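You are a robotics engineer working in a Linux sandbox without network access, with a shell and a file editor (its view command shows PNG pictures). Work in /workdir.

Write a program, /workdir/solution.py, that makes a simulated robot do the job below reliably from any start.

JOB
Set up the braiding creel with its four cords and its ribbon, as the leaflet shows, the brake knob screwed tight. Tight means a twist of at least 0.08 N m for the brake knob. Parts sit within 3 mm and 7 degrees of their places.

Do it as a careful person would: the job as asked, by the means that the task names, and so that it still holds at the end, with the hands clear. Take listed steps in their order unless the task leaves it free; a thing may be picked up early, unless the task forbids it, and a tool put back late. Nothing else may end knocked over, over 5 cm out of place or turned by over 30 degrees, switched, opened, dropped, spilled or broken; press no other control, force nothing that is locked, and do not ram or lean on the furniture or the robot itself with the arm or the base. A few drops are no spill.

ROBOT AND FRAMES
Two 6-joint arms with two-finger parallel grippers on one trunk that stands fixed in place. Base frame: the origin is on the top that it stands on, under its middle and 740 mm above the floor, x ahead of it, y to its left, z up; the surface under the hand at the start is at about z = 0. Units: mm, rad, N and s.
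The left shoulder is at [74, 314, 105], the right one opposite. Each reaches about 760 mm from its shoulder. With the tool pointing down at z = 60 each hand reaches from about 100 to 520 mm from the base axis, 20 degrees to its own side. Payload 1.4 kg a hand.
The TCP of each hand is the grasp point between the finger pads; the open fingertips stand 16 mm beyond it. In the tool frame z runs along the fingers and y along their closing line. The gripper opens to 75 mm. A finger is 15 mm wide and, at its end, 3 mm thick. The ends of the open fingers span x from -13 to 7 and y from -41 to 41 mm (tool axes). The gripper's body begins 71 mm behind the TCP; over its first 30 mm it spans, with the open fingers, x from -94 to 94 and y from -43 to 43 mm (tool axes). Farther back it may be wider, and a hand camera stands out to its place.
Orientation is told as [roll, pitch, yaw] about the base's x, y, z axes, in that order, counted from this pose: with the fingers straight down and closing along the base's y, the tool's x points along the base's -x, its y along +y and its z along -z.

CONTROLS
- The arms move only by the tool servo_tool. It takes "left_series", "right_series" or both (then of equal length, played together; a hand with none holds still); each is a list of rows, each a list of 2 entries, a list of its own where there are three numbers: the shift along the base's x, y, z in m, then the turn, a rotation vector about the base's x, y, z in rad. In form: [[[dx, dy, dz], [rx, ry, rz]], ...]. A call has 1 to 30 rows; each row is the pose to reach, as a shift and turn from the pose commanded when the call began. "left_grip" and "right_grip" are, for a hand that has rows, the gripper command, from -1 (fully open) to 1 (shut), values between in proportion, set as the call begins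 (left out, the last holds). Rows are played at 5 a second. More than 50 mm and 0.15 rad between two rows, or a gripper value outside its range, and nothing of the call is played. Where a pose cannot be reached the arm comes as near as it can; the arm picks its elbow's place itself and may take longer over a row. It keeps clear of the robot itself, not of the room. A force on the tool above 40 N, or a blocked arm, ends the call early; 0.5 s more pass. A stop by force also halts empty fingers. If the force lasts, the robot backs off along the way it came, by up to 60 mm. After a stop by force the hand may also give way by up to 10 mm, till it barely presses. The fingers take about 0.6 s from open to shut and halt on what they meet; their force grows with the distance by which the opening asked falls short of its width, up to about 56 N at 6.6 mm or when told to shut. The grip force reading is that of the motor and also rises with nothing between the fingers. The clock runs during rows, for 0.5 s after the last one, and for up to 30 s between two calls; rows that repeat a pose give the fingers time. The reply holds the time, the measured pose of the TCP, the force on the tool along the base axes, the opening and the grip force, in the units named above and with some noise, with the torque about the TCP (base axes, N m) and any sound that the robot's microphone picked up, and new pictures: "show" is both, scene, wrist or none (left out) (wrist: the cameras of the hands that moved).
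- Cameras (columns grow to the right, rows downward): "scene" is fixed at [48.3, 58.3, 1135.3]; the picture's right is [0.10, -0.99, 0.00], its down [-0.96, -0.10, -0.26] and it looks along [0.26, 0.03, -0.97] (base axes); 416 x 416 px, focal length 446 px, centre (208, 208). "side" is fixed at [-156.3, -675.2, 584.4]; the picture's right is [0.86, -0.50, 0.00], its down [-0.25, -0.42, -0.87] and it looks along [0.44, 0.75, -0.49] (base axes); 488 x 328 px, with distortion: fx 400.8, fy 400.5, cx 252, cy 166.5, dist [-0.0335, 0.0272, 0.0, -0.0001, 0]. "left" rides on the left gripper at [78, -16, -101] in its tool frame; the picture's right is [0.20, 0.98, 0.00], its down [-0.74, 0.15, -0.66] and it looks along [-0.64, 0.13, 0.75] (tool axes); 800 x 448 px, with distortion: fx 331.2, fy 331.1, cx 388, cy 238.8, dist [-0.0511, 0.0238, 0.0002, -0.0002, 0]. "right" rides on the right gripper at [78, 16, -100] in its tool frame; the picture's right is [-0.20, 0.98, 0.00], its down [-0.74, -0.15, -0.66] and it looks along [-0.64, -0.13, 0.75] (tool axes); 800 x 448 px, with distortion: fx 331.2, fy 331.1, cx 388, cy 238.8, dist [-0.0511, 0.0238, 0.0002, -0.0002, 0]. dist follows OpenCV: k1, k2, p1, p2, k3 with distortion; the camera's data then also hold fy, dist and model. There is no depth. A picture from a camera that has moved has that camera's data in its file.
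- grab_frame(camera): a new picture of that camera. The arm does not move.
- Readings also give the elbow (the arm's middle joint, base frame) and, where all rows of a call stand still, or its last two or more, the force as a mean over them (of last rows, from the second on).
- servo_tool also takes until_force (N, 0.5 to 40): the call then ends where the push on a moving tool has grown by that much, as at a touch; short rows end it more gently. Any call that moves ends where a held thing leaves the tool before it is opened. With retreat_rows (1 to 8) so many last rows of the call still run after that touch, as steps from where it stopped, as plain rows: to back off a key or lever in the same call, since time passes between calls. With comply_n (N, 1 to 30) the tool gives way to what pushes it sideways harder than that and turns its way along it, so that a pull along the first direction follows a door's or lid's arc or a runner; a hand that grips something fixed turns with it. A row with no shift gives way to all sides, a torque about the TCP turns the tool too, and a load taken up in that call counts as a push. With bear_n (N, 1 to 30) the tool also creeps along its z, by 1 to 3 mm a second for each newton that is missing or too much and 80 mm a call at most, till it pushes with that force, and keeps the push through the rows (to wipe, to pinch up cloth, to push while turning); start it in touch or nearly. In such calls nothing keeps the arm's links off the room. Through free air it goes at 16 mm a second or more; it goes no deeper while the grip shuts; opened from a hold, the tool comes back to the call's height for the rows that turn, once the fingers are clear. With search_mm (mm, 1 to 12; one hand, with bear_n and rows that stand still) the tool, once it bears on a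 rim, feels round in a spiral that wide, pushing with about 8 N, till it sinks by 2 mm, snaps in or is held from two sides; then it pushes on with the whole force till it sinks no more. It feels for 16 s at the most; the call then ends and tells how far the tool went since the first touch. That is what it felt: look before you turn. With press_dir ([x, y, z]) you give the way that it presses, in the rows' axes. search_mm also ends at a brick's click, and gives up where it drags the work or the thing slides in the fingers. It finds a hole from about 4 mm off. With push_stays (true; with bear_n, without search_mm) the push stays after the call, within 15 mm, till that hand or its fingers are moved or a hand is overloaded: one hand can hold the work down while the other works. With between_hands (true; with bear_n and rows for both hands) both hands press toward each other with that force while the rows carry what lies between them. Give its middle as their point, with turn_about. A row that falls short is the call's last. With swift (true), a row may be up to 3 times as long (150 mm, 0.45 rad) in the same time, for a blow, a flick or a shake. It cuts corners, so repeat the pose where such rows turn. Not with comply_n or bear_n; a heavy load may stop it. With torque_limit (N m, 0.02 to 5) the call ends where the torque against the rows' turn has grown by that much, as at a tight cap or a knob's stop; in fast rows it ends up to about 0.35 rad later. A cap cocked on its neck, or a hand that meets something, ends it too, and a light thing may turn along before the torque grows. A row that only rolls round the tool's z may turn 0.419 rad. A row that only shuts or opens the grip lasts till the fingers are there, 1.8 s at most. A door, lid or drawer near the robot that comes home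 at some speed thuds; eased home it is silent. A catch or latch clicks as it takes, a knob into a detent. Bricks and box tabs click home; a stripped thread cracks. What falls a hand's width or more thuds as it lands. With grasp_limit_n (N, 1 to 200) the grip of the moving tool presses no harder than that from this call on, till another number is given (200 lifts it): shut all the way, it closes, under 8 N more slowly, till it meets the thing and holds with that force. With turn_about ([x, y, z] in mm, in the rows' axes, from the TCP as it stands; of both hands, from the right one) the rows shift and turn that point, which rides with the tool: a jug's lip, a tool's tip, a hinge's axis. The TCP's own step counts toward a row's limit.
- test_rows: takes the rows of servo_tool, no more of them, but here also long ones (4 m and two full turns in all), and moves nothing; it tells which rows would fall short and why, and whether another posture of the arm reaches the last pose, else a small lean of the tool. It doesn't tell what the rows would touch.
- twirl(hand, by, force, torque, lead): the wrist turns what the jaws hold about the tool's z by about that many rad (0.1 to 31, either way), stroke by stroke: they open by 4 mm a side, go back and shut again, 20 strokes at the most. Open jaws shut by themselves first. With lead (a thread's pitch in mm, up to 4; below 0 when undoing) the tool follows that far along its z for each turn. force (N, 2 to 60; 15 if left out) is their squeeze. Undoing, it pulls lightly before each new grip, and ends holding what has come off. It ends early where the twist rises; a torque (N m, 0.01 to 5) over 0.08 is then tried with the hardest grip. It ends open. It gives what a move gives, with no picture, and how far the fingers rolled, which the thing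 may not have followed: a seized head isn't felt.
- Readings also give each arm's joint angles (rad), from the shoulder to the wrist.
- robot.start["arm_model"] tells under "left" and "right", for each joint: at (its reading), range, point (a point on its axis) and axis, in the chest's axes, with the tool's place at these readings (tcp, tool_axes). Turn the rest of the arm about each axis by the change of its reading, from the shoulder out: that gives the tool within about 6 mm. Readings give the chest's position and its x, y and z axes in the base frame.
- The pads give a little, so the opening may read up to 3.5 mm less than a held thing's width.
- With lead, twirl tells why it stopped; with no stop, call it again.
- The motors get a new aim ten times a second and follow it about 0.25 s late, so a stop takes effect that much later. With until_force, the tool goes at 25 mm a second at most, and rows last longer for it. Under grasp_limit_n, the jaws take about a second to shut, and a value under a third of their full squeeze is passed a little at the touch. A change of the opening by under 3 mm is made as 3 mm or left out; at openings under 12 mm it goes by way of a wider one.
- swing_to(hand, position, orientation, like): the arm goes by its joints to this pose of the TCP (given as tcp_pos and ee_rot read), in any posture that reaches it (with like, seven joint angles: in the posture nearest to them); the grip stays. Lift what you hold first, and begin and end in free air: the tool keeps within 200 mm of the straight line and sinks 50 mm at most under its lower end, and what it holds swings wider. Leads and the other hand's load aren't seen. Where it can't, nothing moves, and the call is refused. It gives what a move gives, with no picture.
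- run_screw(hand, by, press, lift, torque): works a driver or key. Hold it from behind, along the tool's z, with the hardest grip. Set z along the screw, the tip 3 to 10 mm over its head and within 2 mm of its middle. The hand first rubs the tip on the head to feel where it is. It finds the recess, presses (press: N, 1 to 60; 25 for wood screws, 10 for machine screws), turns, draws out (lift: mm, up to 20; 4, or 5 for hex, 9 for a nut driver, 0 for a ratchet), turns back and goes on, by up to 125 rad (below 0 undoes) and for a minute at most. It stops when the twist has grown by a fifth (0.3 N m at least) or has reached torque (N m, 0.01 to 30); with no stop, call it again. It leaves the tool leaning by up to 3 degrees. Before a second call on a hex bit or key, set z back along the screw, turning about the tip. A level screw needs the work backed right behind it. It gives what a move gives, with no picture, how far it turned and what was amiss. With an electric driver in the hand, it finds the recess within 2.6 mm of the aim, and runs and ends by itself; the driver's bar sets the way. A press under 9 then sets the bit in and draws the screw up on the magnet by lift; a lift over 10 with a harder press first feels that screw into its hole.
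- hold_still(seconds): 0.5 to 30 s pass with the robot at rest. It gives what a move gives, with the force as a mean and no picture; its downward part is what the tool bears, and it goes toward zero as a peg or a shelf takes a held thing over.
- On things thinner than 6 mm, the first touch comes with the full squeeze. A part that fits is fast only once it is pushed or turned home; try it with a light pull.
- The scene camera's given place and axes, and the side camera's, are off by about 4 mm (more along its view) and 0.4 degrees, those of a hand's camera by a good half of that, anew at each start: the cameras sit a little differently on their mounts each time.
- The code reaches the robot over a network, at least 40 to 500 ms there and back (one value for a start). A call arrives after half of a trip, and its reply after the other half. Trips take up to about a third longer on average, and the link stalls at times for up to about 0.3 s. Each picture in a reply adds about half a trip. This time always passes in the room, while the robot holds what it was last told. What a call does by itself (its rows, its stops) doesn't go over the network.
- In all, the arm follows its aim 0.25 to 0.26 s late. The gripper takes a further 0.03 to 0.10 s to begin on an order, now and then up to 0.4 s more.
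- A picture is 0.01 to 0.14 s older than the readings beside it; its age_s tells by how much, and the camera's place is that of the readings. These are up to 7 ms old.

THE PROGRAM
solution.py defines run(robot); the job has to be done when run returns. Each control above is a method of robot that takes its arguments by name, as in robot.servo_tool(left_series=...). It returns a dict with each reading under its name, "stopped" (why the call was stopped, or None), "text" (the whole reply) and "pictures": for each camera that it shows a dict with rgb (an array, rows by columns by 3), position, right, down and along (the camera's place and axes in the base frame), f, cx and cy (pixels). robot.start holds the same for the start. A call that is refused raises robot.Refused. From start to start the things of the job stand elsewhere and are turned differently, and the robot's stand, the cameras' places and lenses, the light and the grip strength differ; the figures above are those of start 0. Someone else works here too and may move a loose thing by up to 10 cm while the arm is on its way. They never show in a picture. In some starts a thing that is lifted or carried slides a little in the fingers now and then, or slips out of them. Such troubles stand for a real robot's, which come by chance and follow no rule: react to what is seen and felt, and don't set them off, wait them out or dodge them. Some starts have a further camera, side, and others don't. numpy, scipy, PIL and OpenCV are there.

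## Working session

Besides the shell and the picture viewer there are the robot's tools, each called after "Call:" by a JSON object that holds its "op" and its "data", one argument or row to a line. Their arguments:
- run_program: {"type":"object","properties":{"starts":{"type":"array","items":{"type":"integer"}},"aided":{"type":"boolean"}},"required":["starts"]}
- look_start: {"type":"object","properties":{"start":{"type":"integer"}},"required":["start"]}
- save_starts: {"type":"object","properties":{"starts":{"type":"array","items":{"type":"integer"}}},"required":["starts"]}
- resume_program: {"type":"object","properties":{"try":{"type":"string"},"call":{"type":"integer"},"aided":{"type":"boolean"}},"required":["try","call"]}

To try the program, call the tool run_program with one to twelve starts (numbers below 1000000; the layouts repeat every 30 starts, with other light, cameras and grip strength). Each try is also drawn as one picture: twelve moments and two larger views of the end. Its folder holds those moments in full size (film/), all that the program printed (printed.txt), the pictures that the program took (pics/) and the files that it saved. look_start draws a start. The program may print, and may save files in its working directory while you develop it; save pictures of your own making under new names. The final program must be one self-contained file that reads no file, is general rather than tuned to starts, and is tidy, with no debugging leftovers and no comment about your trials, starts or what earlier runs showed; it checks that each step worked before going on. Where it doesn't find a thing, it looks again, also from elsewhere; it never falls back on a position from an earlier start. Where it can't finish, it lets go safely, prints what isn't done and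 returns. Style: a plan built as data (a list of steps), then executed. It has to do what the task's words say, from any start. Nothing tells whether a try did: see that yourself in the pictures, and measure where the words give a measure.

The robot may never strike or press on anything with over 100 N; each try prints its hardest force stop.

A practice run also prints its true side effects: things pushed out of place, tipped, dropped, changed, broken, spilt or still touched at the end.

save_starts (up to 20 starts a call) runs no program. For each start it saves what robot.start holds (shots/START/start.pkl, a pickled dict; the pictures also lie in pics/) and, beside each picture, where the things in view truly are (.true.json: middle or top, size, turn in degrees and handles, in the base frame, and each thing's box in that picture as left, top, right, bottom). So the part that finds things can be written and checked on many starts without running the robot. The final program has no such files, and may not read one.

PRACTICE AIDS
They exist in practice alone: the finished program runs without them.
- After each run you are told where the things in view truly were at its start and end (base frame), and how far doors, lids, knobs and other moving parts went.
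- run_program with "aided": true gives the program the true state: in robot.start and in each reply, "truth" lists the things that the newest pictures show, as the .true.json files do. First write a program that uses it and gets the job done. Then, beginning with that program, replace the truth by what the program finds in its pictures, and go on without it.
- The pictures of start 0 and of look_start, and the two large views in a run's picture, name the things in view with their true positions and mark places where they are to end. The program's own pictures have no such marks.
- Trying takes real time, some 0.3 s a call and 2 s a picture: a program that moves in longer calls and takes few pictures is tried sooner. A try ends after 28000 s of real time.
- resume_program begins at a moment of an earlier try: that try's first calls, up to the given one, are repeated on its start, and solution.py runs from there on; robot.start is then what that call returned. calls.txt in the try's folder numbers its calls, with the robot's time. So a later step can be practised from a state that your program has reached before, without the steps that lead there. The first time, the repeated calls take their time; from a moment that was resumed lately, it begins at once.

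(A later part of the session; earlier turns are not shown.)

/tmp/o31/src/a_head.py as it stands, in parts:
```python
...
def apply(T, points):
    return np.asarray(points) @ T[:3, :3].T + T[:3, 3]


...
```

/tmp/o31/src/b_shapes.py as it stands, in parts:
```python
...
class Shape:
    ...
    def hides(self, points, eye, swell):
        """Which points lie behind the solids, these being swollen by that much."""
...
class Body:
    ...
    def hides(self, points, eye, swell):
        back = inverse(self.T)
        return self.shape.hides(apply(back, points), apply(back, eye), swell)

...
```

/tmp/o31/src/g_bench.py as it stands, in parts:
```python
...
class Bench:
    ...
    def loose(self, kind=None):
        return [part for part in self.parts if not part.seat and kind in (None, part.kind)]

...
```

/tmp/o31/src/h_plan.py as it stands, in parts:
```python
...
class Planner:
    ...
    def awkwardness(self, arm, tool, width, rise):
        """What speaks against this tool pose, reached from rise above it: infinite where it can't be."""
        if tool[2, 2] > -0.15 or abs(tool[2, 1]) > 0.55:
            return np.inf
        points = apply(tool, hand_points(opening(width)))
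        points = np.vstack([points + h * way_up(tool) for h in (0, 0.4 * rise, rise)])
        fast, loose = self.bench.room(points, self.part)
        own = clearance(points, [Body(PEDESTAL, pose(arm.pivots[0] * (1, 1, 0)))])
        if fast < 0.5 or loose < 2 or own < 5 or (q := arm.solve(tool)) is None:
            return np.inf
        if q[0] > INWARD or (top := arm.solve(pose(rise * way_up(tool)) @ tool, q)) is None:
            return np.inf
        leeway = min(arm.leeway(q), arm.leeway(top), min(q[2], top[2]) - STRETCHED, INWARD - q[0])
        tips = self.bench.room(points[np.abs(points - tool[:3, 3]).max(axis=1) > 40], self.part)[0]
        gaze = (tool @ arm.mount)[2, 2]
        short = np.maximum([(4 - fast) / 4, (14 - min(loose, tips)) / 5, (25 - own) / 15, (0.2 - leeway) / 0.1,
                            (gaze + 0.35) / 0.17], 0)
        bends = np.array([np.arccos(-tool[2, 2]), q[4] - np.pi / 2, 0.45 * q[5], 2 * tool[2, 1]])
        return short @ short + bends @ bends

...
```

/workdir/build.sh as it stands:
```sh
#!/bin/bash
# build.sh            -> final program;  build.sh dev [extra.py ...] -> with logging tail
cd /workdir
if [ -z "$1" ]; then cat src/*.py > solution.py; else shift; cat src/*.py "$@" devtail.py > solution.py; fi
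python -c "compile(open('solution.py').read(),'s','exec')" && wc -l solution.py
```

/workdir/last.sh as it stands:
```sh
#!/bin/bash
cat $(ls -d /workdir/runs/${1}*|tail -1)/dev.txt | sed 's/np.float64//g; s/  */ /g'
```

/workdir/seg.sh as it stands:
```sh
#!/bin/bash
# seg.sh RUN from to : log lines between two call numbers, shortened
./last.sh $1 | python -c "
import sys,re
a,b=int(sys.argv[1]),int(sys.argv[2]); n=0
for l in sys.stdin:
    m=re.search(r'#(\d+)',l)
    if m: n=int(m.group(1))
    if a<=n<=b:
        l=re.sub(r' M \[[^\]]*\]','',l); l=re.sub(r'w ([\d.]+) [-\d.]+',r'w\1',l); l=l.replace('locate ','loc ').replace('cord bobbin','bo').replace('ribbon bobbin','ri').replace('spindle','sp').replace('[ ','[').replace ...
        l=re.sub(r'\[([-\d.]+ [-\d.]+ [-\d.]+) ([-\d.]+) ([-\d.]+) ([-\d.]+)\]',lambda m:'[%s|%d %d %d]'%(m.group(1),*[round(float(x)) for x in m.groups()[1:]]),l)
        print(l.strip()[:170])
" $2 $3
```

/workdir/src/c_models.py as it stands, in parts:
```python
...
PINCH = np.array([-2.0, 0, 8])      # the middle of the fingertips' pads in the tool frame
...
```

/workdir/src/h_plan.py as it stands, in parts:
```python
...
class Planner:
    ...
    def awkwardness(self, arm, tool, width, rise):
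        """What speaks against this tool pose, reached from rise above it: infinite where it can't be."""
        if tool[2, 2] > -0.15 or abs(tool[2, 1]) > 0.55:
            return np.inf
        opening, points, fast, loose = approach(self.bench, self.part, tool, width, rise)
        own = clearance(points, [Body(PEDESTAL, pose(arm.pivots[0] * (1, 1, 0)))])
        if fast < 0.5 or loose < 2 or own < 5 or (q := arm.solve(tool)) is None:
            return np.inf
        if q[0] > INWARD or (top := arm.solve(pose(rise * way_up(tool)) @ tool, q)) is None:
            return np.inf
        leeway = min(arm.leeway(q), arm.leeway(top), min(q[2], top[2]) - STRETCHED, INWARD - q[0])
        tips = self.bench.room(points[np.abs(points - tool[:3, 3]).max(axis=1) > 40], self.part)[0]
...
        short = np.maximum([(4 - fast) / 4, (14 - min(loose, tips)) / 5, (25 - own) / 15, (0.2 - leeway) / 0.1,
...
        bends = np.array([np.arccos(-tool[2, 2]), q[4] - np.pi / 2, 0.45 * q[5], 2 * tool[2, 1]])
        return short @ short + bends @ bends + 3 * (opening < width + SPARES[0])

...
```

```bash
cd /workdir && grep -n "roll \* self.axes" src/f_arm.py && tar czf bak/src_044.tgz src && python - <<'EOF'
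s=open('src/h_plan.py').read()
old="""        gaze = (tool @ arm.mount)[2, 2]
        short = np.maximum([(4 - fast) / 4, (14 - min(loose, tips)) / 5, (25 - own) / 15, (0.2 - leeway) / 0.1,
                            (gaze + 0.35) / 0.17], 0)
"""
new="""        camera, pinched = tool @ arm.mount, apply(tool, PINCH + np.outer(np.linspace(-0.5, 0.5, 4), width * Y))
        hidden = sum(other.hides(pinched, camera[:3, 3], 1) for other in self.bench.loose() if other is not self.part)
        short = np.maximum([(4 - fast) / 4, (14 - min(loose, tips)) / 5, (25 - own) / 15, (0.2 - leeway) / 0.1,
                            (camera[2, 2] + 0.35) / 0.17, 0.6 * np.count_nonzero(hidden)], 0)
"""
assert old in s
open('src/h_plan.py','w').write(s.replace(old,new))
EOF
cp v/o1.txt v/p1.txt; cp v/o2.txt v/p2.txt
(timeout 500 python t56.py 16 17 all; timeout 200 python t56.py 6 7 all;  timeout 200 python t56.py 14 15) > v/o1.txt 2>&1 & (timeout 500 python t56.py 23 24 all; timeout 400 python t56.py 26 30) > v/o2.txt 2>&1; wait; cat v/o1.txt v/o2.txt | sed 's/ | /\n   /g'
```

```text
88:            q = np.array([self.zero[0] + swing * self.axes[0, 2], 0.4, 1.3, 1.1, np.pi / 2, -roll * self.axes[0, 2]])
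16:
   boR t16 p56 r14/-2 c3.6>[  55 -160] az111 [ 135 -349] 156/156 m144 162/192 m175
   boL t16 p56 r-18/-7 c0.4 [  55 -160] 160/160 m210 193/193 m234
   diR t0 p38 r1/13 c4.1>[  -5 -205] az0 [ -82 -494] 110/110 m145 132/132 m121
   diL t8 p38 r6/-6 c0.6 [  -5 -205] 114/114 m191 133/133 m110
   knR t16 p32 r-31/11 c3.0>[ -65 -160] az111 [ -92 -392] 91/91 m392 111/111 m392
   knL t8 p32 r-34/-6 c0.1 [ -65 -160] 84/84 m114 105/105 m101
   spL t16 p10 r-3/5 c0.2 [156 192] 135/135 m170 156/156 m240
   spL t8 p10 r3/0 c0.0 [ 40 200] 128/129 m319 147/151 m322
   spL t8 p10 r-3/-5 c0.0 [132 101] 129/129 m332 151/151 m310
   spL t8 p10 r6/-3 c0.0 [ -15 -119] 129/129 m450 151/151 m512
   boL t16 p44 r-2/5 c0.2 [-89 331] 239/239 m124 281/281 m90
   boL t16 p44 r3/0 c0.2 [-33 134] 239/239 m253 281/281 m217
   boL t8 p44 r-4/-5 c0.0 [ 16 341] 231/231 m152 277/277 m148
   boL t16 p44 r-7/-3 c0.2 [157 292] 239/239 m108 281/281 m165
   coR t24 p8 r-78/61 c1.3 [  70 -335] 242/303 m318 239/302 m268 carries 15 17s
6:
   boR t32 p56 r-39/-3 c1.5 [ -42 -363] 178/178 m398 205/205 m243
   diR t0 p38 r5/-3 c4.0>[  -5 -160] az0 [ -27 -466] 111/111 m213 134/134 m171
   diL t8 p38 r6/2 c0.6 [  -5 -160] 110/110 m403 128/128 m385
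   knR t8 p32 r5/4 c2.8>[ -65 -160] az43 [ 138 -331] 84/84 m170 105/105 m155
   knL t8 p32 r-2/2 c0.1 [ -65 -160] 81/81 m538 103/103 m447
   spL t16 p10 r1/-3 c0.2 [117 267] 133/133 m206 154/154 m247
   spL t8 p10 r2/-6 c0.0 [ 95 353] 126/126 m118 148/148 m134
   spL t8 p10 r-6/4 c0.0 [95 99] 126/126 m397 148/148 m415
   spR t16 p10 r3/7 c0.2 [ 122 -151] 136/136 m332 159/159 m348
   boL t16 p44 r2/-3 c0.3 [  5 325] 233/233 m204 271/271 m211
   boL t16 p44 r-3/8 c0.2 [-26 150] 233/233 m300 271/271 m266
   boL t8 p44 r4/4 c0.0 [-86 262] 227/227 m278 265/265 m248
   boL t16 p44 r-4/5 c0.2 [182 288] 208/233 m123 237/271 m179
   coR t16 p8 r-84/55 c0.9 [  70 -335] 228/281 m272 246/305 m223 carries 14 17s
14:
   diL t8 p38 r4/-4 c0.6 [  55 -205] 112/112 m176 130/130 m83
   spL t8 p10 r-2/1 c0.0 [179 253] 127/127 m111 151/151 m145
   spL t8 p10 r-2/-2 c0.2 [169 303] 127/127 m98 151/151 m121
   spL t-110 p10 r16/69 c9.8>[  76 -148] az-149 [  0 118] 113/113 m225 136/136 m176
   spR t-60 p10 r19/68 c8.0>[  -5 -115] az-45 [  76 -148] 139/139 m522 130/130 m203 carries 17 59s
23:
   boR t0 p56 r-38/-6 c3.6>[  -5 -205] az0 [ -67 -443] 149/149 m285 179/179 m199
   boL t8 p56 r3/7 c0.3 [  -5 -205] 151/151 m194 185/185 m119
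   diR t8 p38 r-5/-6 c4.2>[  -5 -205] az43 [ 114 -457] 114/114 m173 136/136 m221
   diL t8 p38 r3/7 c0.6 [  -5 -205] 114/114 m185 134/134 m110
   knR t8 p32 r37/-2 c3.0>[  -5 -160] az43 [ 111 -395] 84/84 m193 91/106 m209
   knL t8 p32 r-1/7 c0.2 [  -5 -160] 84/84 m369 106/106 m307
   spL t16 p10 r3/5 c0.2 [149 232] 136/136 m145 158/158 m204
   spL t8 p10 r-7/0 c0.0 [ 72 265] 127/127 m266 154/154 m284
   spL t16 p10 r-4/7 c0.2 [  87 -115] 136/136 m304 158/158 m351
   spL t32 p10 r0/8 c0.8 [ 152 -103] 150/150 m162 170/170 m193
   boL t24 p44 r0/-25 c0.4 [-22 271] 248/248 m273 288/288 m261
   boL t16 p44 r-3/0 c0.2 [118 339] 241/241 m107 284/284 m132
   boL t8 p44 r-4/7 c0.0 [-109  206] 235/235 m306 279/279 m262
   boL t8 p44 r-7/-7 c0.0 [-18 139] 235/235 m282 279/279 m228
   coR t24 p8 r-81/55 c1.3 [  70 -335] 277/347 m319 279/353 m288 carries 15 24s
26:
   spL t122 p10 r-19/-28 c11.1>[-125 -135] az-90 [187 313] 151/151 m3 167/167 m79
   spR t-60 p10 r-30/70 c7.9>[-125 -160] az-45 [-125 -135] 141/141 m332 131/131 m264 carries 15 63s
27:
   knR t0 p32 r3/-1 c3.6>[ -65 -160] az0 [ -22 -423] 82/82 m168 98/98 m129
   spL t24 p10 r-1/-21 c0.4 [ 58 390] 141/141 m104 163/163 m122 carries 15 18s
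28:
   spL t24 p10 r-3/-2 c0.4 [141 312] 141/141 m86 164/164 m134
   boL t16 p44 r-4/6 c0.2 [ 38 372] 238/238 m110 279/279 m84 carries 14 22s
29:
   boL t16 p44 r6/5 c0.2 [ 59 373] 243/243 m81 283/283 m90 carries 14 16s
```

```bash
cd /workdir && ./build.sh dev xc.py
```

```text
1919 solution.py
```

Call:
{"op": "run_program", "data": {
  "starts": [166,173,186,176,175,171],
  "aided": true
}}

```text
start 166: the program ran to its end; ended at 963 s after 470 calls; force stops 0; side effects: none; picture: runs/044_start166/film.png
truly, at the start (base frame, mm): creel base middle [340.0, 160.0, 61.0], turned 0.0 degrees; creel spindle middle [380.0, 360.0, 52.0], turned -90.0 degrees; cord bobbin middle [497.0, 452.0, 34.0], turned 133.0 degrees; creel spindle middle [325.0, 41.0, 51.0], turned 67.0 degrees; cord bobbin middle [356.0, 501.0, 34.0], turned -74.0 degrees; creel spindle middle [496.0, 352.0, 51.0], turned 35.0 degrees; cord bobbin middle [251.0, 491.0, 34.0], turned -46.0 degrees; creel spindle middle [472.0, 261.0, 51.0], turned -83.0 degrees; cord bobbin middle [307.0, 294.0, 34.0], turned -57.0 degrees; ribbon bobbin middle [475.0, -189.0, 18.0], turned 152.0 degrees; brake disc middle [258.0, -334.0, 15.0], turned 20.0 degrees; guide comb middle [410.0, -175.0, 36.0], turned -90.0 degrees; brake knob middle [248.0, -232.0, 20.0], turned 23.0 degrees; napkin middle [275.0, 663.0, 19.0], its own corners [[280.0, 776.0, 1.0], [317.0, 684.0, 1.0], [235.0, 569.0, 1.0], [190.0, 722.0, 1.0]], 33% lying open; blue work board middle [340.0, 100.0, 13.0], turned -90.0 degrees
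truly, at the end (base frame, mm): creel base middle [340.0, 160.0, 61.0], turned 0.0 degrees; creel spindle middle [274.0, 200.0, 59.0], turned -134.0 degrees; cord bobbin middle [404.0, 201.0, 68.0], turned 99.0 degrees; creel spindle middle [406.0, 200.0, 59.0], turned 96.0 degrees; cord bobbin middle [229.0, 148.0, 68.0], turned -160.0 degrees; creel spindle middle [452.0, 148.0, 59.0], turned 8.0 degrees; cord bobbin middle [273.0, 200.0, 68.0], turned -116.0 degrees; creel spindle middle [228.0, 149.0, 59.0], turned -124.0 degrees; cord bobbin middle [453.0, 148.0, 68.0], turned -73.0 degrees; ribbon bobbin middle [341.0, 176.0, 82.0], turned -94.0 degrees; brake disc middle [339.0, 175.0, 97.0], turned 102.0 degrees; guide comb middle [339.0, 107.0, 60.0], turned 180.0 degrees; brake knob middle [340.0, 175.0, 113.0], turned 89.0 degrees; napkin middle [275.0, 663.0, 19.0], its own corners [[280.0, 776.0, 1.0], [317.0, 684.0, 1.0], [235.0, 569.0, 1.0], [190.0, 722.0, 1.0]], 33% lying open
The creel is set up.

start 173: the program ran to its end; ended at 2061 s after 802 calls; force stops 0; side effects: none; picture: runs/044_start173/film.png
truly, at the start (base frame, mm): creel base middle [390.0, 160.0, 61.0], turned 0.0 degrees; creel spindle middle [539.0, 392.0, 51.0], turned -106.0 degrees; cord bobbin middle [508.0, 499.0, 34.0], turned 51.0 degrees; creel spindle middle [542.0, 57.0, 51.0], turned -88.0 degrees; cord bobbin middle [281.0, 366.0, 34.0], turned -153.0 degrees; creel spindle middle [462.0, 425.0, 51.0], turned 160.0 degrees; cord bobbin middle [368.0, 431.0, 34.0], turned -127.0 degrees; creel spindle middle [477.0, 45.0, 51.0], turned -127.0 degrees; cord bobbin middle [372.0, 299.0, 34.0], turned -158.0 degrees; ribbon bobbin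 middle [323.0, -283.0, 18.0], turned 77.0 degrees; brake disc middle [504.0, -297.0, 15.0], turned 35.0 degrees; guide comb middle [460.0, -175.0, 36.0], turned -90.0 degrees; brake knob middle [501.0, -235.0, 20.0], turned -121.0 degrees; napkin middle [325.0, 663.0, 19.0], its own corners [[330.0, 776.0, 1.0], [367.0, 684.0, 1.0], [285.0, 569.0, 1.0], [240.0, 722.0, 1.0]], 33% lying open; blue work board middle [390.0, 100.0, 13.0], turned -90.0 degrees
truly, at the end (base frame, mm): creel base middle [389.0, 160.0, 61.0], turned 0.0 degrees; creel spindle middle [323.0, 201.0, 59.0], turned -136.0 degrees; cord bobbin middle [324.0, 200.0, 68.0], turned 17.0 degrees; creel spindle middle [278.0, 148.0, 59.0], turned -88.0 degrees; cord bobbin middle [455.0, 200.0, 68.0], turned 179.0 degrees; creel spindle middle [501.0, 148.0, 59.0], turned 126.0 degrees; cord bobbin middle [273.0, 152.0, 115.0], turned -15.0 degrees; creel spindle middle [455.0, 200.0, 59.0], turned -99.0 degrees; cord bobbin middle [501.0, 148.0, 68.0], turned 154.0 degrees; ribbon bobbin middle [389.0, 176.0, 82.0], turned 110.0 degrees; brake disc middle [390.0, 175.0, 97.0], turned 105.0 degrees; guide comb middle [460.0, -175.0, 36.0], turned -90.0 degrees; brake knob middle [389.0, 175.0, 113.0], turned -120.0 degrees; napkin middle [325.0, 663.0, 19.0], its own corners [[330.0, 776.0, 1.0], [367.0, 684.0, 1.0], [285.0, 569.0, 1.0], [240.0, 722.0, 1.0]], 33% lying open
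Looking again: the left arm was stopped: stopped in row 5 (left hand): the held thing left the tool; the commanded pose is now the measured one
Looking again: the left arm was stopped: stopped in row 5 (left hand): the held thing left the tool; the commanded pose is now the measured one
Looking again: the left arm was stopped: stopped in row 11 (left hand): the held thing left the tool; the commanded pose is now the measured one
Looking again: the cord bobbin does not sit in its place
Looking again: no cord bobbin is to be seen
Not done: the four cord bobbins on the spindles; the comb in its slot

start 186: the program ran to its end; ended at 1046 s after 489 calls; force stops 0; side effects: none; picture: runs/044_start186/film.png
truly, at the start (base frame, mm): creel base middle [340.0, 110.0, 61.0], turned 0.0 degrees; creel spindle middle [435.0, 463.0, 51.0], turned -169.0 degrees; cord bobbin middle [522.0, 398.0, 25.0], turned -172.0 degrees; creel spindle middle [435.0, 209.0, 51.0], turned 85.0 degrees; cord bobbin middle [345.0, 435.0, 34.0], turned 177.0 degrees; creel spindle middle [457.0, 377.0, 51.0], turned -3.0 degrees; cord bobbin middle [254.0, 372.0, 34.0], turned -65.0 degrees; creel spindle middle [462.0, -41.0, 51.0], turned 180.0 degrees; cord bobbin middle [314.0, 260.0, 34.0], turned 78.0 degrees; ribbon bobbin middle [298.0, -253.0, 18.0], turned 90.0 degrees; brake disc middle [313.0, -356.0, 15.0], turned -123.0 degrees; guide comb middle [410.0, -225.0, 36.0], turned -90.0 degrees; brake knob middle [478.0, -221.0, 20.0], turned 66.0 degrees; napkin middle [275.0, 613.0, 19.0], its own corners [[280.0, 726.0, 1.0], [317.0, 634.0, 1.0], [235.0, 519.0, 1.0], [190.0, 672.0, 1.0]], 33% lying open; blue work board middle [340.0, 50.0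, 13.0], turned -90.0 degrees; leaflet middle [624.0, 29.0, 133.0], turned -92.0 degrees
truly, at the end (base frame, mm): creel base middle [340.0, 110.0, 61.0], turned 0.0 degrees; creel spindle middle [406.0, 150.0, 59.0], turned 132.0 degrees; cord bobbin middle [228.0, 98.0, 68.0], turned 124.0 degrees; creel spindle middle [274.0, 151.0, 59.0], turned 61.0 degrees; cord bobbin middle [406.0, 150.0, 68.0], turned 142.0 degrees; creel spindle middle [452.0, 98.0, 59.0], turned -49.0 degrees; cord bobbin middle [274.0, 151.0, 68.0], turned -117.0 degrees; creel spindle middle [228.0, 98.0, 59.0], turned -144.0 degrees; cord bobbin middle [451.0, 98.0, 68.0], turned 61.0 degrees; ribbon bobbin middle [340.0, 124.0, 82.0], turned 154.0 degrees; brake disc middle [340.0, 126.0, 97.0], turned -51.0 degrees; guide comb middle [340.0, 58.0, 60.0], turned 180.0 degrees; brake knob middle [340.0, 125.0, 113.0], turned 123.0 degrees; napkin middle [275.0, 613.0, 19.0], its own corners [[280.0, 726.0, 1.0], [317.0, 634.0, 1.0], [235.0, 519.0, 1.0], [190.0, 672.0, 1.0]], 33% lying open
Looking again: the ribbon bobbin is not where it was
The creel is set up.

start 176: the program ran to its end; ended at 1405 s after 629 calls; force stops 0; side effects: none; picture: runs/044_start176/film.png
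truly, at the start (base frame, mm): creel base middle [340.0, 160.0, 61.0], turned 0.0 degrees; creel spindle middle [481.0, 424.0, 51.0], turned -40.0 degrees; cord bobbin middle [387.0, 465.0, 34.0], turned -42.0 degrees; creel spindle middle [380.0, 300.0, 52.0], turned -90.0 degrees; cord bobbin middle [236.0, 417.0, 34.0], turned -21.0 degrees; creel spindle middle [569.0, 473.0, 10.0], turned 121.0 degrees; cord bobbin middle [218.0, 347.0, 34.0], turned -15.0 degrees; creel spindle middle [450.0, 300.0, 52.0], turned -90.0 degrees; cord bobbin middle [295.0, 300.0, 34.0], turned -90.0 degrees; ribbon bobbin middle [260.0, -247.0, 18.0], turned -116.0 degrees; brake disc middle [245.0, 12.0, 15.0], turned 171.0 degrees; guide comb middle [410.0, -175.0, 36.0], turned -90.0 degrees; brake knob middle [470.0, -269.0, 20.0], turned 85.0 degrees; napkin middle [275.0, 663.0, 19.0], its own corners [[280.0, 776.0, 1.0], [317.0, 684.0, 1.0], [235.0, 569.0, 1.0], [190.0, 722.0, 1.0]], 33% lying open; blue work board middle [340.0, 100.0, 13.0], turned -90.0 degrees; leaflet middle [620.0, 100.0, 133.0], turned -89.0 degrees
truly, at the end (base frame, mm): creel base middle [340.0, 160.0, 61.0], turned 0.0 degrees; creel spindle middle [273.0, 200.0, 59.0], turned -92.0 degrees; cord bobbin middle [451.0, 149.0, 68.0], turned -103.0 degrees; creel spindle middle [406.0, 200.0, 59.0], turned -108.0 degrees; cord bobbin middle [273.0, 200.0, 68.0], turned -82.0 degrees; creel spindle middle [228.0, 149.0, 59.0], turned 160.0 degrees; cord bobbin middle [226.0, 309.0, 31.0], turned 15.0 degrees; creel spindle middle [452.0, 149.0, 59.0], turned -109.0 degrees; cord bobbin middle [406.0, 201.0, 68.0], turned -99.0 degrees; ribbon bobbin middle [341.0, 175.0, 82.0], turned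 -50.0 degrees; brake disc middle [339.0, 175.0, 97.0], turned -179.0 degrees; guide comb middle [410.0, -175.0, 36.0], turned -90.0 degrees; brake knob middle [340.0, 175.0, 113.0], turned 169.0 degrees; napkin middle [275.0, 663.0, 19.0], its own corners [[280.0, 776.0, 1.0], [317.0, 684.0, 1.0], [235.0, 569.0, 1.0], [190.0, 722.0, 1.0]], 33% lying open; blue work board middle [340.0, 100.0, 13.0], turned -90.0 degrees
Looking again: the left arm was stopped: stopped in row 6 (left hand): the held thing left the tool; the commanded pose is now the measured one
Looking again: the cord bobbin is not where it was
Looking again: the left arm was stopped: stopped in row 8 (left hand): the held thing left the tool; the commanded pose is now the measured one
Looking again: the left arm was stopped: it fell short
Looking again: the left arm was stopped: it fell short
Not done: the four cord bobbins on the spindles; the comb in its slot

start 175: the program ran to its end; ended at 1242 s after 495 calls; force stops 0; side effects: none; picture: runs/044_start175/film.png
truly, at the start (base frame, mm): creel base middle [341.0, 158.0, 61.0], turned 0.0 degrees; creel spindle middle [494.0, 439.0, 51.0], turned -92.0 degrees; cord bobbin middle [395.0, 422.0, 34.0], turned 30.0 degrees; creel spindle middle [369.0, 258.0, 51.0], turned 176.0 degrees; cord bobbin middle [271.0, 470.0, 34.0], turned 93.0 degrees; creel spindle middle [424.0, 607.0, 10.0], turned -7.0 degrees; cord bobbin middle [247.0, 398.0, 34.0], turned -179.0 degrees; creel spindle middle [314.0, 328.0, 51.0], turned -10.0 degrees; cord bobbin middle [408.0, 31.0, 34.0], turned -37.0 degrees; ribbon bobbin middle [418.0, -285.0, 18.0], turned -79.0 degrees; brake disc middle [284.0, -222.0, 15.0],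 turned -27.0 degrees; guide comb middle [411.0, -177.0, 36.0], turned -90.0 degrees; brake knob middle [361.0, -154.0, 20.0], turned -21.0 degrees; napkin middle [275.0, 663.0, 19.0], its own corners [[280.0, 776.0, 1.0], [317.0, 684.0, 1.0], [234.0, 569.0, 1.0], [190.0, 722.0, 1.0]], 33% lying open; blue work board middle [341.0, 98.0, 13.0], turned -90.0 degrees
truly, at the end (base frame, mm): creel base middle [341.0, 158.0, 61.0], turned 0.0 degrees; creel spindle middle [452.0, 146.0, 59.0], turned -127.0 degrees; cord bobbin middle [228.0, 147.0, 68.0], turned -39.0 degrees; creel spindle middle [275.0, 199.0, 59.0], turned 146.0 degrees; cord bobbin middle [453.0, 145.0, 68.0], turned 41.0 degrees; creel spindle middle [229.0, 147.0, 59.0], turned 104.0 degrees; cord bobbin middle [406.0, 200.0, 68.0], turned 142.0 degrees; creel spindle middle [407.0, 199.0, 59.0], turned -24.0 degrees; cord bobbin middle [275.0, 199.0, 68.0], turned -26.0 degrees; ribbon bobbin middle [342.0, 173.0, 82.0], turned -72.0 degrees; brake disc middle [341.0, 173.0, 97.0], turned 17.0 degrees; guide comb middle [340.0, 105.0, 60.0], turned 180.0 degrees; brake knob middle [341.0, 173.0, 113.0], turned 73.0 degrees; napkin middle [275.0, 663.0, 19.0], its own corners [[280.0, 776.0, 1.0], [317.0, 684.0, 1.0], [234.0, 569.0, 1.0], [190.0, 722.0, 1.0]], 33% lying open
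The creel is set up.

start 171: the program ran to its end; ended at 1018 s after 442 calls; force stops 0; side effects: none; picture: runs/044_start171/film.png
truly, at the start (base frame, mm): creel base middle [390.0, 110.0, 61.0], turned 0.0 degrees; creel spindle middle [526.0, 475.0, 51.0], turned -13.0 degrees; cord bobbin middle [573.0, 367.0, 25.0], turned -97.0 degrees; creel spindle middle [435.0, 210.0, 51.0], turned 2.0 degrees; cord bobbin middle [415.0, 409.0, 34.0], turned -115.0 degrees; creel spindle middle [565.0, 426.0, 42.0], turned -30.0 degrees; cord bobbin middle [325.0, 367.0, 34.0], turned 133.0 degrees; creel spindle middle [435.0, -77.0, 51.0], turned -130.0 degrees; cord bobbin middle [345.0, 250.0, 34.0], turned -90.0 degrees; ribbon bobbin middle [494.0, -359.0, 18.0], turned 2.0 degrees; brake disc middle [299.0, -305.0, 15.0], turned -44.0 degrees; guide comb middle [460.0, -225.0, 36.0], turned -90.0 degrees; brake knob middle [301.0, -235.0, 20.0], turned -5.0 degrees; blue work board middle [390.0, 50.0, 13.0], turned -90.0 degrees; napkin middle [325.0, 613.0, 19.0], its own corners [[330.0, 726.0, 1.0], [367.0, 634.0, 1.0], [285.0, 519.0, 1.0], [240.0, 672.0, 1.0]], 33% lying open; leaflet middle [673.0, 38.0, 133.0], turned -88.0 degrees
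truly, at the end (base frame, mm): creel base middle [390.0, 110.0, 61.0], turned 0.0 degrees; creel spindle middle [456.0, 150.0, 59.0], turned -35.0 degrees; cord bobbin middle [278.0, 97.0, 68.0], turned -149.0 degrees; creel spindle middle [502.0, 98.0, 59.0], turned -31.0 degrees; cord bobbin middle [325.0, 150.0, 68.0], turned -169.0 degrees; cord bobbin middle [457.0, 150.0, 68.0], turned 108.0 degrees; creel spindle middle [325.0, 150.0, 59.0], turned -105.0 degrees; cord bobbin middle [503.0, 98.0, 68.0], turned -121.0 degrees; ribbon bobbin middle [391.0, 125.0, 82.0], turned 67.0 degrees; brake disc middle [389.0, 125.0, 97.0], turned 26.0 degrees; guide comb middle [389.0, 57.0, 60.0], turned 180.0 degrees; brake knob middle [390.0, 125.0, 113.0], turned 41.0 degrees; napkin middle [325.0, 613.0, 19.0], its own corners [[330.0, 726.0, 1.0], [367.0, 634.0, 1.0], [285.0, 519.0, 1.0], [240.0, 672.0, 1.0]], 33% lying open
The creel is set up.
```

```bash
cd /workdir && for s in 173 176 186; do echo "--- $s"; ./last.sh "044*start$s" | grep "^===" | cut -c1-150; done
```

```text
--- 173
===== survey #33 45s leaflet [179. -60. -0.]
===== #33 ribbon bobbin R t8 p56 r-34/-6 c3.7 [ -67 -442 9]>[ -5 -205 9] 5s
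===== #51 ribbon bobbin L t16 p56 r2/5 c0.4 [ -5 -209 9]>[ 0 15 73] seat 1s
=== entered #73 ribbon bobbin calls 9 inject [0. 0. 0.]
===== #79 brake disc R t8 p38 r-3/-1 c4.1 [ 114 -457 9]>[ -5 -160 9] 4s
===== #98 brake disc L t8 p38 r-3/5 c0.7 [ -5 -161 9]>[ 0 15 91] seat 1s
=== entered #120 brake disc calls 9 inject [0. 0. 0.]
===== #125 brake knob R t8 p32 r40/-2 c3.7 [ 111 -394 9]>[ -5 -160 9] 3s
===== #142 brake knob L t8 p32 r-3/5 c0.8 [ -5 -162 9]>[ 0 15 102] seat 1s
===== TROUBLE #155 the left arm was stopped: stopped in row 5 (left hand): the held thing left the tool; the commanded pose is now the measured one
=== entered #155 brake knob calls 2 inject [0. 0. 0.]
===== TROUBLE #158 the brake knob has left the fingers
===== survey #196 41s leaflet [178. -60. 0.]
===== #196 brake knob R t-52 p32 r-30/72 c6.0 [ -6 -178 25]>[ -62 -163 12] 4s
===== #211 brake knob L t8 p32 r2/5 c0.8 [ -55 -163 9]>[ 0 15 102] seat 1s
===== TROUBLE #224 the left arm was stopped: stopped in row 5 (left hand): the held thing left the tool; the commanded pose is now the measured one
=== entered #224 brake knob calls 1 inject [0. 0. 0.]
===== TROUBLE #227 the brake knob has left the fingers
===== survey #257 34s leaflet [178. -60. -0.]
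===== #257 brake knob L t8 p32 r-7/5 c1.3 [ -57 -160 9]>[ 0 15 102] seat 1s
=== entered #275 brake knob calls 9 inject [0. 0. 0.]
===== TROUBLE #339 the left arm was stopped: stopped in row 21 (left hand): the torque grew by the amount asked; the commanded pose is now the measure
===== #344 brake knob L t16 p32 r5/5 c1.7 [ 0 15 102]>[ 0 15 102] seat 1s
===== TROUBLE #353 the left arm was stopped: stopped in row 3 (left hand): the torque grew by the amount asked; the commanded pose is now the measured
===== #358 spindle L t16 p10 r4/4 c0.2 [ 72 265 9]>[112 -12 17] seat 2s
=== entered #376 spindle calls 9 inject [0. 0. 0.]
===== #383 spindle L t24 p10 r2/14 c0.4 [ 87 -114 9]>[66 40 17] seat 2s
=== entered #400 spindle calls 9 inject [0. 0. 0.]
===== #406 spindle L t24 p10 r7/5 c0.4 [149 232 9]>[-66 40 17] seat 3s
=== entered #426 spindle calls 9 inject [0. 0. 0.]
===== #432 spindle L t32 p10 r-1/4 c0.8 [ 152 -103 9]>[-112 -12 17] seat 2s
=== entered #448 spindle calls 9 inject [0. 0. 0.]
===== #454 cord bobbin L t24 p44 r5/-26 c0.4 [-18 139 9]>[112 -12 43] seat 2s
=== entered #474 cord bobbin calls 9 inject [0. 0. 0.]
===== #482 cord bobbin L t16 p44 r-5/-1 c0.2 [-22 271 9]>[66 40 43] seat 1s
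===== TROUBLE #493 the left arm was stopped: stopped in row 11 (left hand): the held thing left the tool; the commanded pose is now the measured one
=== entered #493 cord bobbin calls 2 inject [0. 0. 0.]
===== TROUBLE #496 the cord bobbin has left the fingers
===== survey #530 33s leaflet [178. -60. -0.]
===== #530 cord bobbin L t16 p44 r0/-1 c0.2 [-109 205 9]>[66 40 43] seat 1s
=== entered #548 cord bobbin calls 9 inject [0. 0. 0.]
===== #556 cord bobbin L t16 p44 r-6/5 c0.2 [118 339 9]>[-66 40 43] seat 0s
=== entered #573 cord bobbin calls 9 inject [0. 0. 0.]
===== #581 cord bobbin L t-52 p44 r-74/76 c7.2 [ -5 235 31]>[-125 235 9] 5s
===== #596 cord bobbin L t8 p44 r5/-10 c0.1 [-124 233 9]>[-112 -12 43] seat 0s
=== entered #612 cord bobbin calls 9 inject [0. 0. 0.]
===== TROUBLE #621 the cord bobbin does not sit in its place
===== survey #801 148s leaflet [178. -60. -0.]
===== TROUBLE #801 no cord bobbin is to be seen
--- 176
===== survey #39 57s leaflet [184. -61. -0.]
===== #39 ribbon bobbin L t32 p56 r-23/-4 c2.1 [ -80 -406 9]>[ 0 15 73] seat 1s
=== entered #58 ribbon bobbin calls 9 inject [0. 0. 0.]
===== #64 brake disc L t8 p38 r6/-3 c0.5 [ -95 -147 9]>[ 0 15 91] seat 1s
===== TROUBLE #76 the left arm was stopped: stopped in row 6 (left hand): the held thing left the tool; the commanded pose is now the measured one
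=== entered #76 brake disc calls 2 inject [0. 0. 0.]
===== TROUBLE #79 the brake disc has left the fingers
===== survey #113 51s leaflet [183. -61. -0.]
===== #113 brake disc L t8 p38 r4/-3 c0.5 [ -90 -154 9]>[ 0 15 91] seat 1s
=== entered #132 brake disc calls 9 inject [0. 0. 0.]
===== #137 brake knob R t8 p32 r0/-6 c2.9 [ 130 -428 9]>[ -65 -160 9] 1s
===== #154 brake knob L t8 p32 r-2/-3 c0.0 [ -63 -161 9]>[ 0 15 102] seat 0s
=== entered #174 brake knob calls 9 inject [0. 0. 0.]
===== TROUBLE #232 the left arm was stopped: stopped in row 20 (left hand): the torque grew by the amount asked; the commanded pose is now the measure
===== #237 brake knob L t8 p32 r-3/-3 c0.0 [ 0 15 102]>[ 0 15 102] seat 0s
===== TROUBLE #246 the left arm was stopped: stopped in row 3 (left hand): the torque grew by the amount asked; the commanded pose is now the measured
===== #251 spindle L t8 p10 r-2/-7 c0.0 [110 140 9]>[112 -12 17] seat 1s
=== entered #270 spindle calls 9 inject [0. 0. 0.]
===== #277 spindle L t0 p10 r3/3 c0.0 [ 40 140 9]>[66 40 17] seat 0s
=== entered #294 spindle calls 9 inject [0. 0. 0.]
===== #301 spindle L t8 p10 r5/-2 c0.0 [141 264 9]>[-66 40 17] seat 0s
=== entered #320 spindle calls 9 inject [0. 0. 0.]
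===== #326 spindle L t110 p24 r-25/-23 c10.1 [187 316 14]>[-125 -135 24] 53s
===== #344 spindle R t-60 p10 r-32/65 c7.8 [-124 -135 24]>[-125 -160 9] 2s
===== #364 spindle L t0 p10 r6/2 c0.0 [-129 -159 9]>[-112 -12 17] seat 0s
=== entered #383 spindle calls 9 inject [0. 0. 0.]
===== #389 cord bobbin L t16 p44 r2/-7 c0.2 [ 47 305 9]>[112 -12 43] seat 1s
=== entered #407 cord bobbin calls 9 inject [0. 0. 0.]
===== #415 cord bobbin L t8 p44 r-4/2 c0.0 [-45 140 9]>[66 40 43] seat 1s
=== entered #432 cord bobbin calls 9 inject [0. 0. 0.]
===== #440 cord bobbin L t8 p44 r-6/-2 c0.0 [-104 257 9]>[-66 40 43] seat 0s
=== entered #457 cord bobbin calls 9 inject [0. 0. 0.]
===== #465 cord bobbin L t0 p44 r1/1 c0.1 [-122 186 9]>[-112 -12 43] seat 0s
===== TROUBLE #467 the cord bobbin is not where it was
===== survey #497 21s leaflet [184. -61. -0.]
===== #497 cord bobbin L t8 p44 r-34/2 c0.1 [-127 108 9]>[-112 -12 43] seat 0s
===== TROUBLE #507 the left arm was stopped: stopped in row 8 (left hand): the held thing left the tool; the commanded pose is now the measured one
=== entered #507 cord bobbin calls 2 inject [0. 0. 0.]
===== TROUBLE #510 the cord bobbin has left the fingers
===== survey #546 30s leaflet [184. -61. -0.]
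===== #546 cord bobbin L t-52 p44 r-108/43 c8.7 [-121 121 31]>[-125 235 9] 4s
===== TROUBLE #558 the left arm was stopped: it fell short
===== survey #605 30s leaflet [184. -61. -0.]
===== #605 cord bobbin L t-52 p44 r-107/43 c8.6 [-115 122 31]>[-125 235 9] 4s
===== TROUBLE #616 the left arm was stopped: it fell short
--- 186
===== survey #33 49s leaflet [187. -77. -0.]
===== #33 ribbon bobbin R t24 p56 r6/-3 c1.2 [ -42 -362 9]>[ 0 15 73] seat 1s
===== TROUBLE #35 the ribbon bobbin is not where it was
===== survey #65 39s leaflet [187. -77. -0.]
===== #65 ribbon bobbin R t24 p56 r21/-3 c1.3 [ 12 -313 9]>[ 0 15 73] seat 1s
=== entered #81 ribbon bobbin calls 9 inject [0. 0. 0.]
===== #87 brake disc R t0 p38 r-2/-2 c3.8 [ -27 -465 9]>[ -5 -160 9] 3s
===== #102 brake disc L t8 p38 r7/1 c0.6 [ -5 -162 9]>[ 0 15 91] seat 1s
=== entered #123 brake disc calls 9 inject [0. 0. 0.]
===== #128 brake knob R t8 p32 r-6/5 c2.8 [ 138 -330 9]>[ -65 -160 9] 1s
===== #149 brake knob L t8 p32 r-1/1 c0.1 [ -67 -163 9]>[ 0 15 102] seat 0s
=== entered #168 brake knob calls 9 inject [0. 0. 0.]
===== TROUBLE #231 the left arm was stopped: stopped in row 21 (left hand): the torque grew by the amount asked; the commanded pose is now the measure
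===== #236 brake knob L t8 p32 r2/2 c0.1 [ 0 15 102]>[ 0 15 102] seat 0s
===== TROUBLE #244 the left arm was stopped: stopped in row 3 (left hand): the torque grew by the amount asked; the commanded pose is now the measured
===== #249 spindle L t16 p10 r1/-3 c0.2 [117 267 9]>[112 -12 17] seat 2s
=== entered #272 spindle calls 15 inject [0. 0. 0.]
===== #279 spindle L t8 p10 r6/-6 c0.0 [ 95 352 9]>[66 40 17] seat 1s
=== entered #297 spindle calls 9 inject [0. 0. 0.]
===== #303 spindle L t8 p10 r7/4 c0.0 [95 99 9]>[-66 40 17] seat 1s
=== entered #319 spindle calls 9 inject [0. 0. 0.]
===== #325 spindle R t16 p10 r8/8 c0.2 [ 122 -150 9]>[-112 -12 17] seat 1s
=== entered #345 spindle calls 9 inject [0. 0. 0.]
===== #352 cord bobbin L t16 p44 r-3/-3 c0.2 [-26 150 9]>[112 -12 43] seat 2s
=== entered #370 cord bobbin calls 9 inject [0. 0. 0.]
===== #378 cord bobbin L t16 p44 r-6/8 c0.2 [ 5 324 10]>[66 40 43] seat 1s
=== entered #394 cord bobbin calls 9 inject [0. 0. 0.]
===== #402 cord bobbin L t8 p44 r1/4 c0.0 [-85 261 10]>[-66 40 43] seat 1s
=== entered #418 cord bobbin calls 9 inject [0. 0. 0.]
===== #426 cord bobbin L t16 p44 r6/5 c0.2 [182 287 0]>[-112 -12 43] seat 0s
=== entered #445 cord bobbin calls 9 inject [0. 0. 0.]
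===== #453 comb R t16 p8 r-83/56 c0.9 [ 70 -334 9]>[ 0 -52 33] seat 0s
=== entered #476 comb calls 10 inject [0. 0. 0.]
```

```bash
cd /workdir && ./seg.sh "044*start173" 581 625 | cut -c1-170 | grep -v "^loc"; echo; ./seg.sh "044*start176" 546 562 | cut -c1-170| grep -v "^loc"; grep -n "^55[5-9]" runs/044_start176/calls.txt | cut -c1-400
```

```text
look l #581 [0.2 -0.2 -0.2|2 -1 2] 399/433
===== #581 bo L t-52 p44 r-74/76 c7.2 [-5 235 31]>[-125 235 9] 5s
look l #583 [0.4 -0.5 -0.|-4 1 -3] 311/355
#584 miss [0.8 0. -0.8|-10 3 1] F [0.0 0.0 0.7] w59.5
look l #585 [0.1 0.2 0.2|0 1 2] 244/269
#586 miss [0.6 -0.2 0.1|-1 -2 -1] F [0.7 1.9 -1.1] w59.5
#587 grip F [0.8 1.6 0.8] w42.9
look l #588 [-0. -0.1 0.1|-1 -1 1] 238/255 held 171/197 [-5.2 234.6 31.2]err [-0.5 -0.4 0.2] tilt 90/90
regard [-5.1 235. 30.7] err [-0.5 -0.1 -0.2] tilt 90/90
look l #592 [1. -0.6 0.1|4 -3 -1] 236/253 held 161/198 [-125.5 231.3 29.]err [0.6 -1.3 1.] tilt 1/1
regard [-125.3 231.6 29.1] err [0.7 -1.3 1.1] tilt 1/0
#593 miss [0.6 -1.3 2.6|-8 -9 3] F [-2.0 -0.2 3.9] w42.9 [-124. 233.4 9.7]
#594 grip F [-1.2 0.1 -0.4] w60.1 [-124.3 234. 7.3]
look l #596 [0.2 0.5 0.|3 -1 1] 257/277
===== #596 bo L t8 p44 r5/-10 c0.1 [-124 233 9]>[-112 -12 43] seat 0s
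look l #598 [0.1 0.5 -0.5|-2 0 0] 199/211
#599 miss [0.1 0.1 0.7|1 3 -6] F [0.5 0.1 0.3] w60.1
look l #600 [0.1 -0.3 -0.3|1 1 -1] 196/205
#601 miss [-0.3 0.6 0.5|1 -1 1] F [0.8 0.3 0.0] w60.1
#602 grip F [-0.1 -0.4 1.2] w42.9
look l #603 [0.3 0. -0.2|0 0 0] 204/218 held 139/210 [-124. 234.1 8.9]err [1. -0.9 -0.1] tilt 0/0
regard [-124.6 234.7 9.1] err [0.4 -0.3 0.1] tilt 0/0
look l #606 [0.2 -1. -0.2|2 0 1] 408/435 held 149/208 [-111.5 -11.6 114.2]err [0.5 -0.8 0.2] tilt 0/0
regard [-111.7 -11.6 114.2] err [0.4 -0.7 0.2] tilt 0/0
#607 miss [1. -0.2 -0.|3 -1 2] F [1.1 -0.4 0.1] w42.9 [-110.9 -12.1 110.]
#608 miss [0. -0.6 0.5|3 -1 0] F [0.8 -0.3 -0.3] w42.9 [-111.9 -12.5 107.5]
look l #609 [0.2 0.6 -0.2|0 -2 0] 401/431 held 151/208 [-111.4 -11.8 107.4]err [0.5 -0.9 0.4] tilt 0/0
regard [-111.6 -12.1 107.4] err [0.3 -1.1 0.4] tilt 0/0
#610 miss [-0.9 0.3 0.8|-2 2 1] F [-0.3 -0.8 0.8] w42.9 [-113. -11.7 105.8]
#611 miss [-0.6 0.2 -0.1|3 -2 0] F [-0.4 0.3 -0.3] w42.9 [-112.5 -11.7 102.9]
#612 miss [-2.4 1.9 0.4|2 6 -4] F [0.9 -1.0 2.6] w42.9 [-114.7 -10. 92.4]
=== entered #612 bo calls 9 inject [0. 0. 0.]
#613 miss [-4. 3.6 7.7|2 -3 8] F [0.5 -0.8 6.3] w42.9 [-115.9 -8.2 89.6]
#614 miss [-0.2 0.2 0.2|0 0 0] F [0.3 0.2 1.2] w42.9 [-116.1 -8. 89.8]
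#615 grip F [0.4 0.4 -0.9] w59.8 [-116.2 -8. 89.8]
look l #617 [0.4 -0. -0.1|0 1 1] 505/592
look l #619 [1.4 -0.1 0.8|0 5 -1] 475/559
look l #621 [0.2 0.4 0.1|0 0 0] 571/653
===== TROUBLE #621 the bo does not sit in its place
look l #624 [-1.3 -0.9 1.1|-1 -3 0] 440/499

look l #546 [-0. -0.8 -0.4|-2 4 -2] 256/270
leads bo 3 0.83[-127 145 31] t90 0.35[-126 141 34] t0 0.35[-126 141 34] t0 0.34[-128 145 34] t0 0.32[-139 143 34] t0
===== survey #546 30s leaflet [184. -61. -0.]
found comb [70.3 -334.3 9.] True err [0.1 0.6 0.] tilt 0/0
found bo [-121.4 121.3 31.2] True err [0.7 -0.4 0.2] tilt 90/90
===== #546 bo L t-52 p44 r-108/43 c8.7 [-121 121 31]>[-125 235 9] 4s
look l #549 [3. -1.1 -1.2|-1 -6 -3] 277/315
#550 miss [-2.6 -0. 0.4|0 9 -1] F [-0.3 -0.9 0.3] w59.6
#551 miss [-2.2 -0.4 0.3|2 10 2] F [-1.8 -0.7 -0.3] w59.6
#552 miss [-1.5 -0.5 1.|-4 7 3] F [0.0 -0.9 0.2] w59.6
look l #553 [0.7 -0.4 0.2|0 1 -2] 266/308
#554 miss [0.3 -0.6 0.7|-2 -3 -3] F [-0.2 -0.2 0.5] w59.6
#555 grip F [0.6 -0.3 2.8] w43.0
look l #556 [0.1 0. -0.3|-1 1 0] 197/230 held 123/192 [-121.7 121.6 30.6]err [-0.4 -0.1 -0.3] tilt 90/90
regard [-121.3 121.8 29.5] err [0.1 0.2 -0.7] tilt 90/88
#558 servo_tool: left hand out of reach approached as far as the arm can: row 24 (row 24: the arm would meet the robot's body; short by 1.0 mm and 0.07 rad) None
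===== TROUBLE #558 the left arm was stopped: it fell short
#561 grip F [0.0 -0.4 -0.6] w43.0 [-114.2 169.4 58.2]
555:555 1226.3 s servo_tool
556:556 1227.1 s servo_tool
557:557 1229.0 s servo_tool
558:558 1234.4 s servo_tool
559:559 1235.2 s swing_to
```

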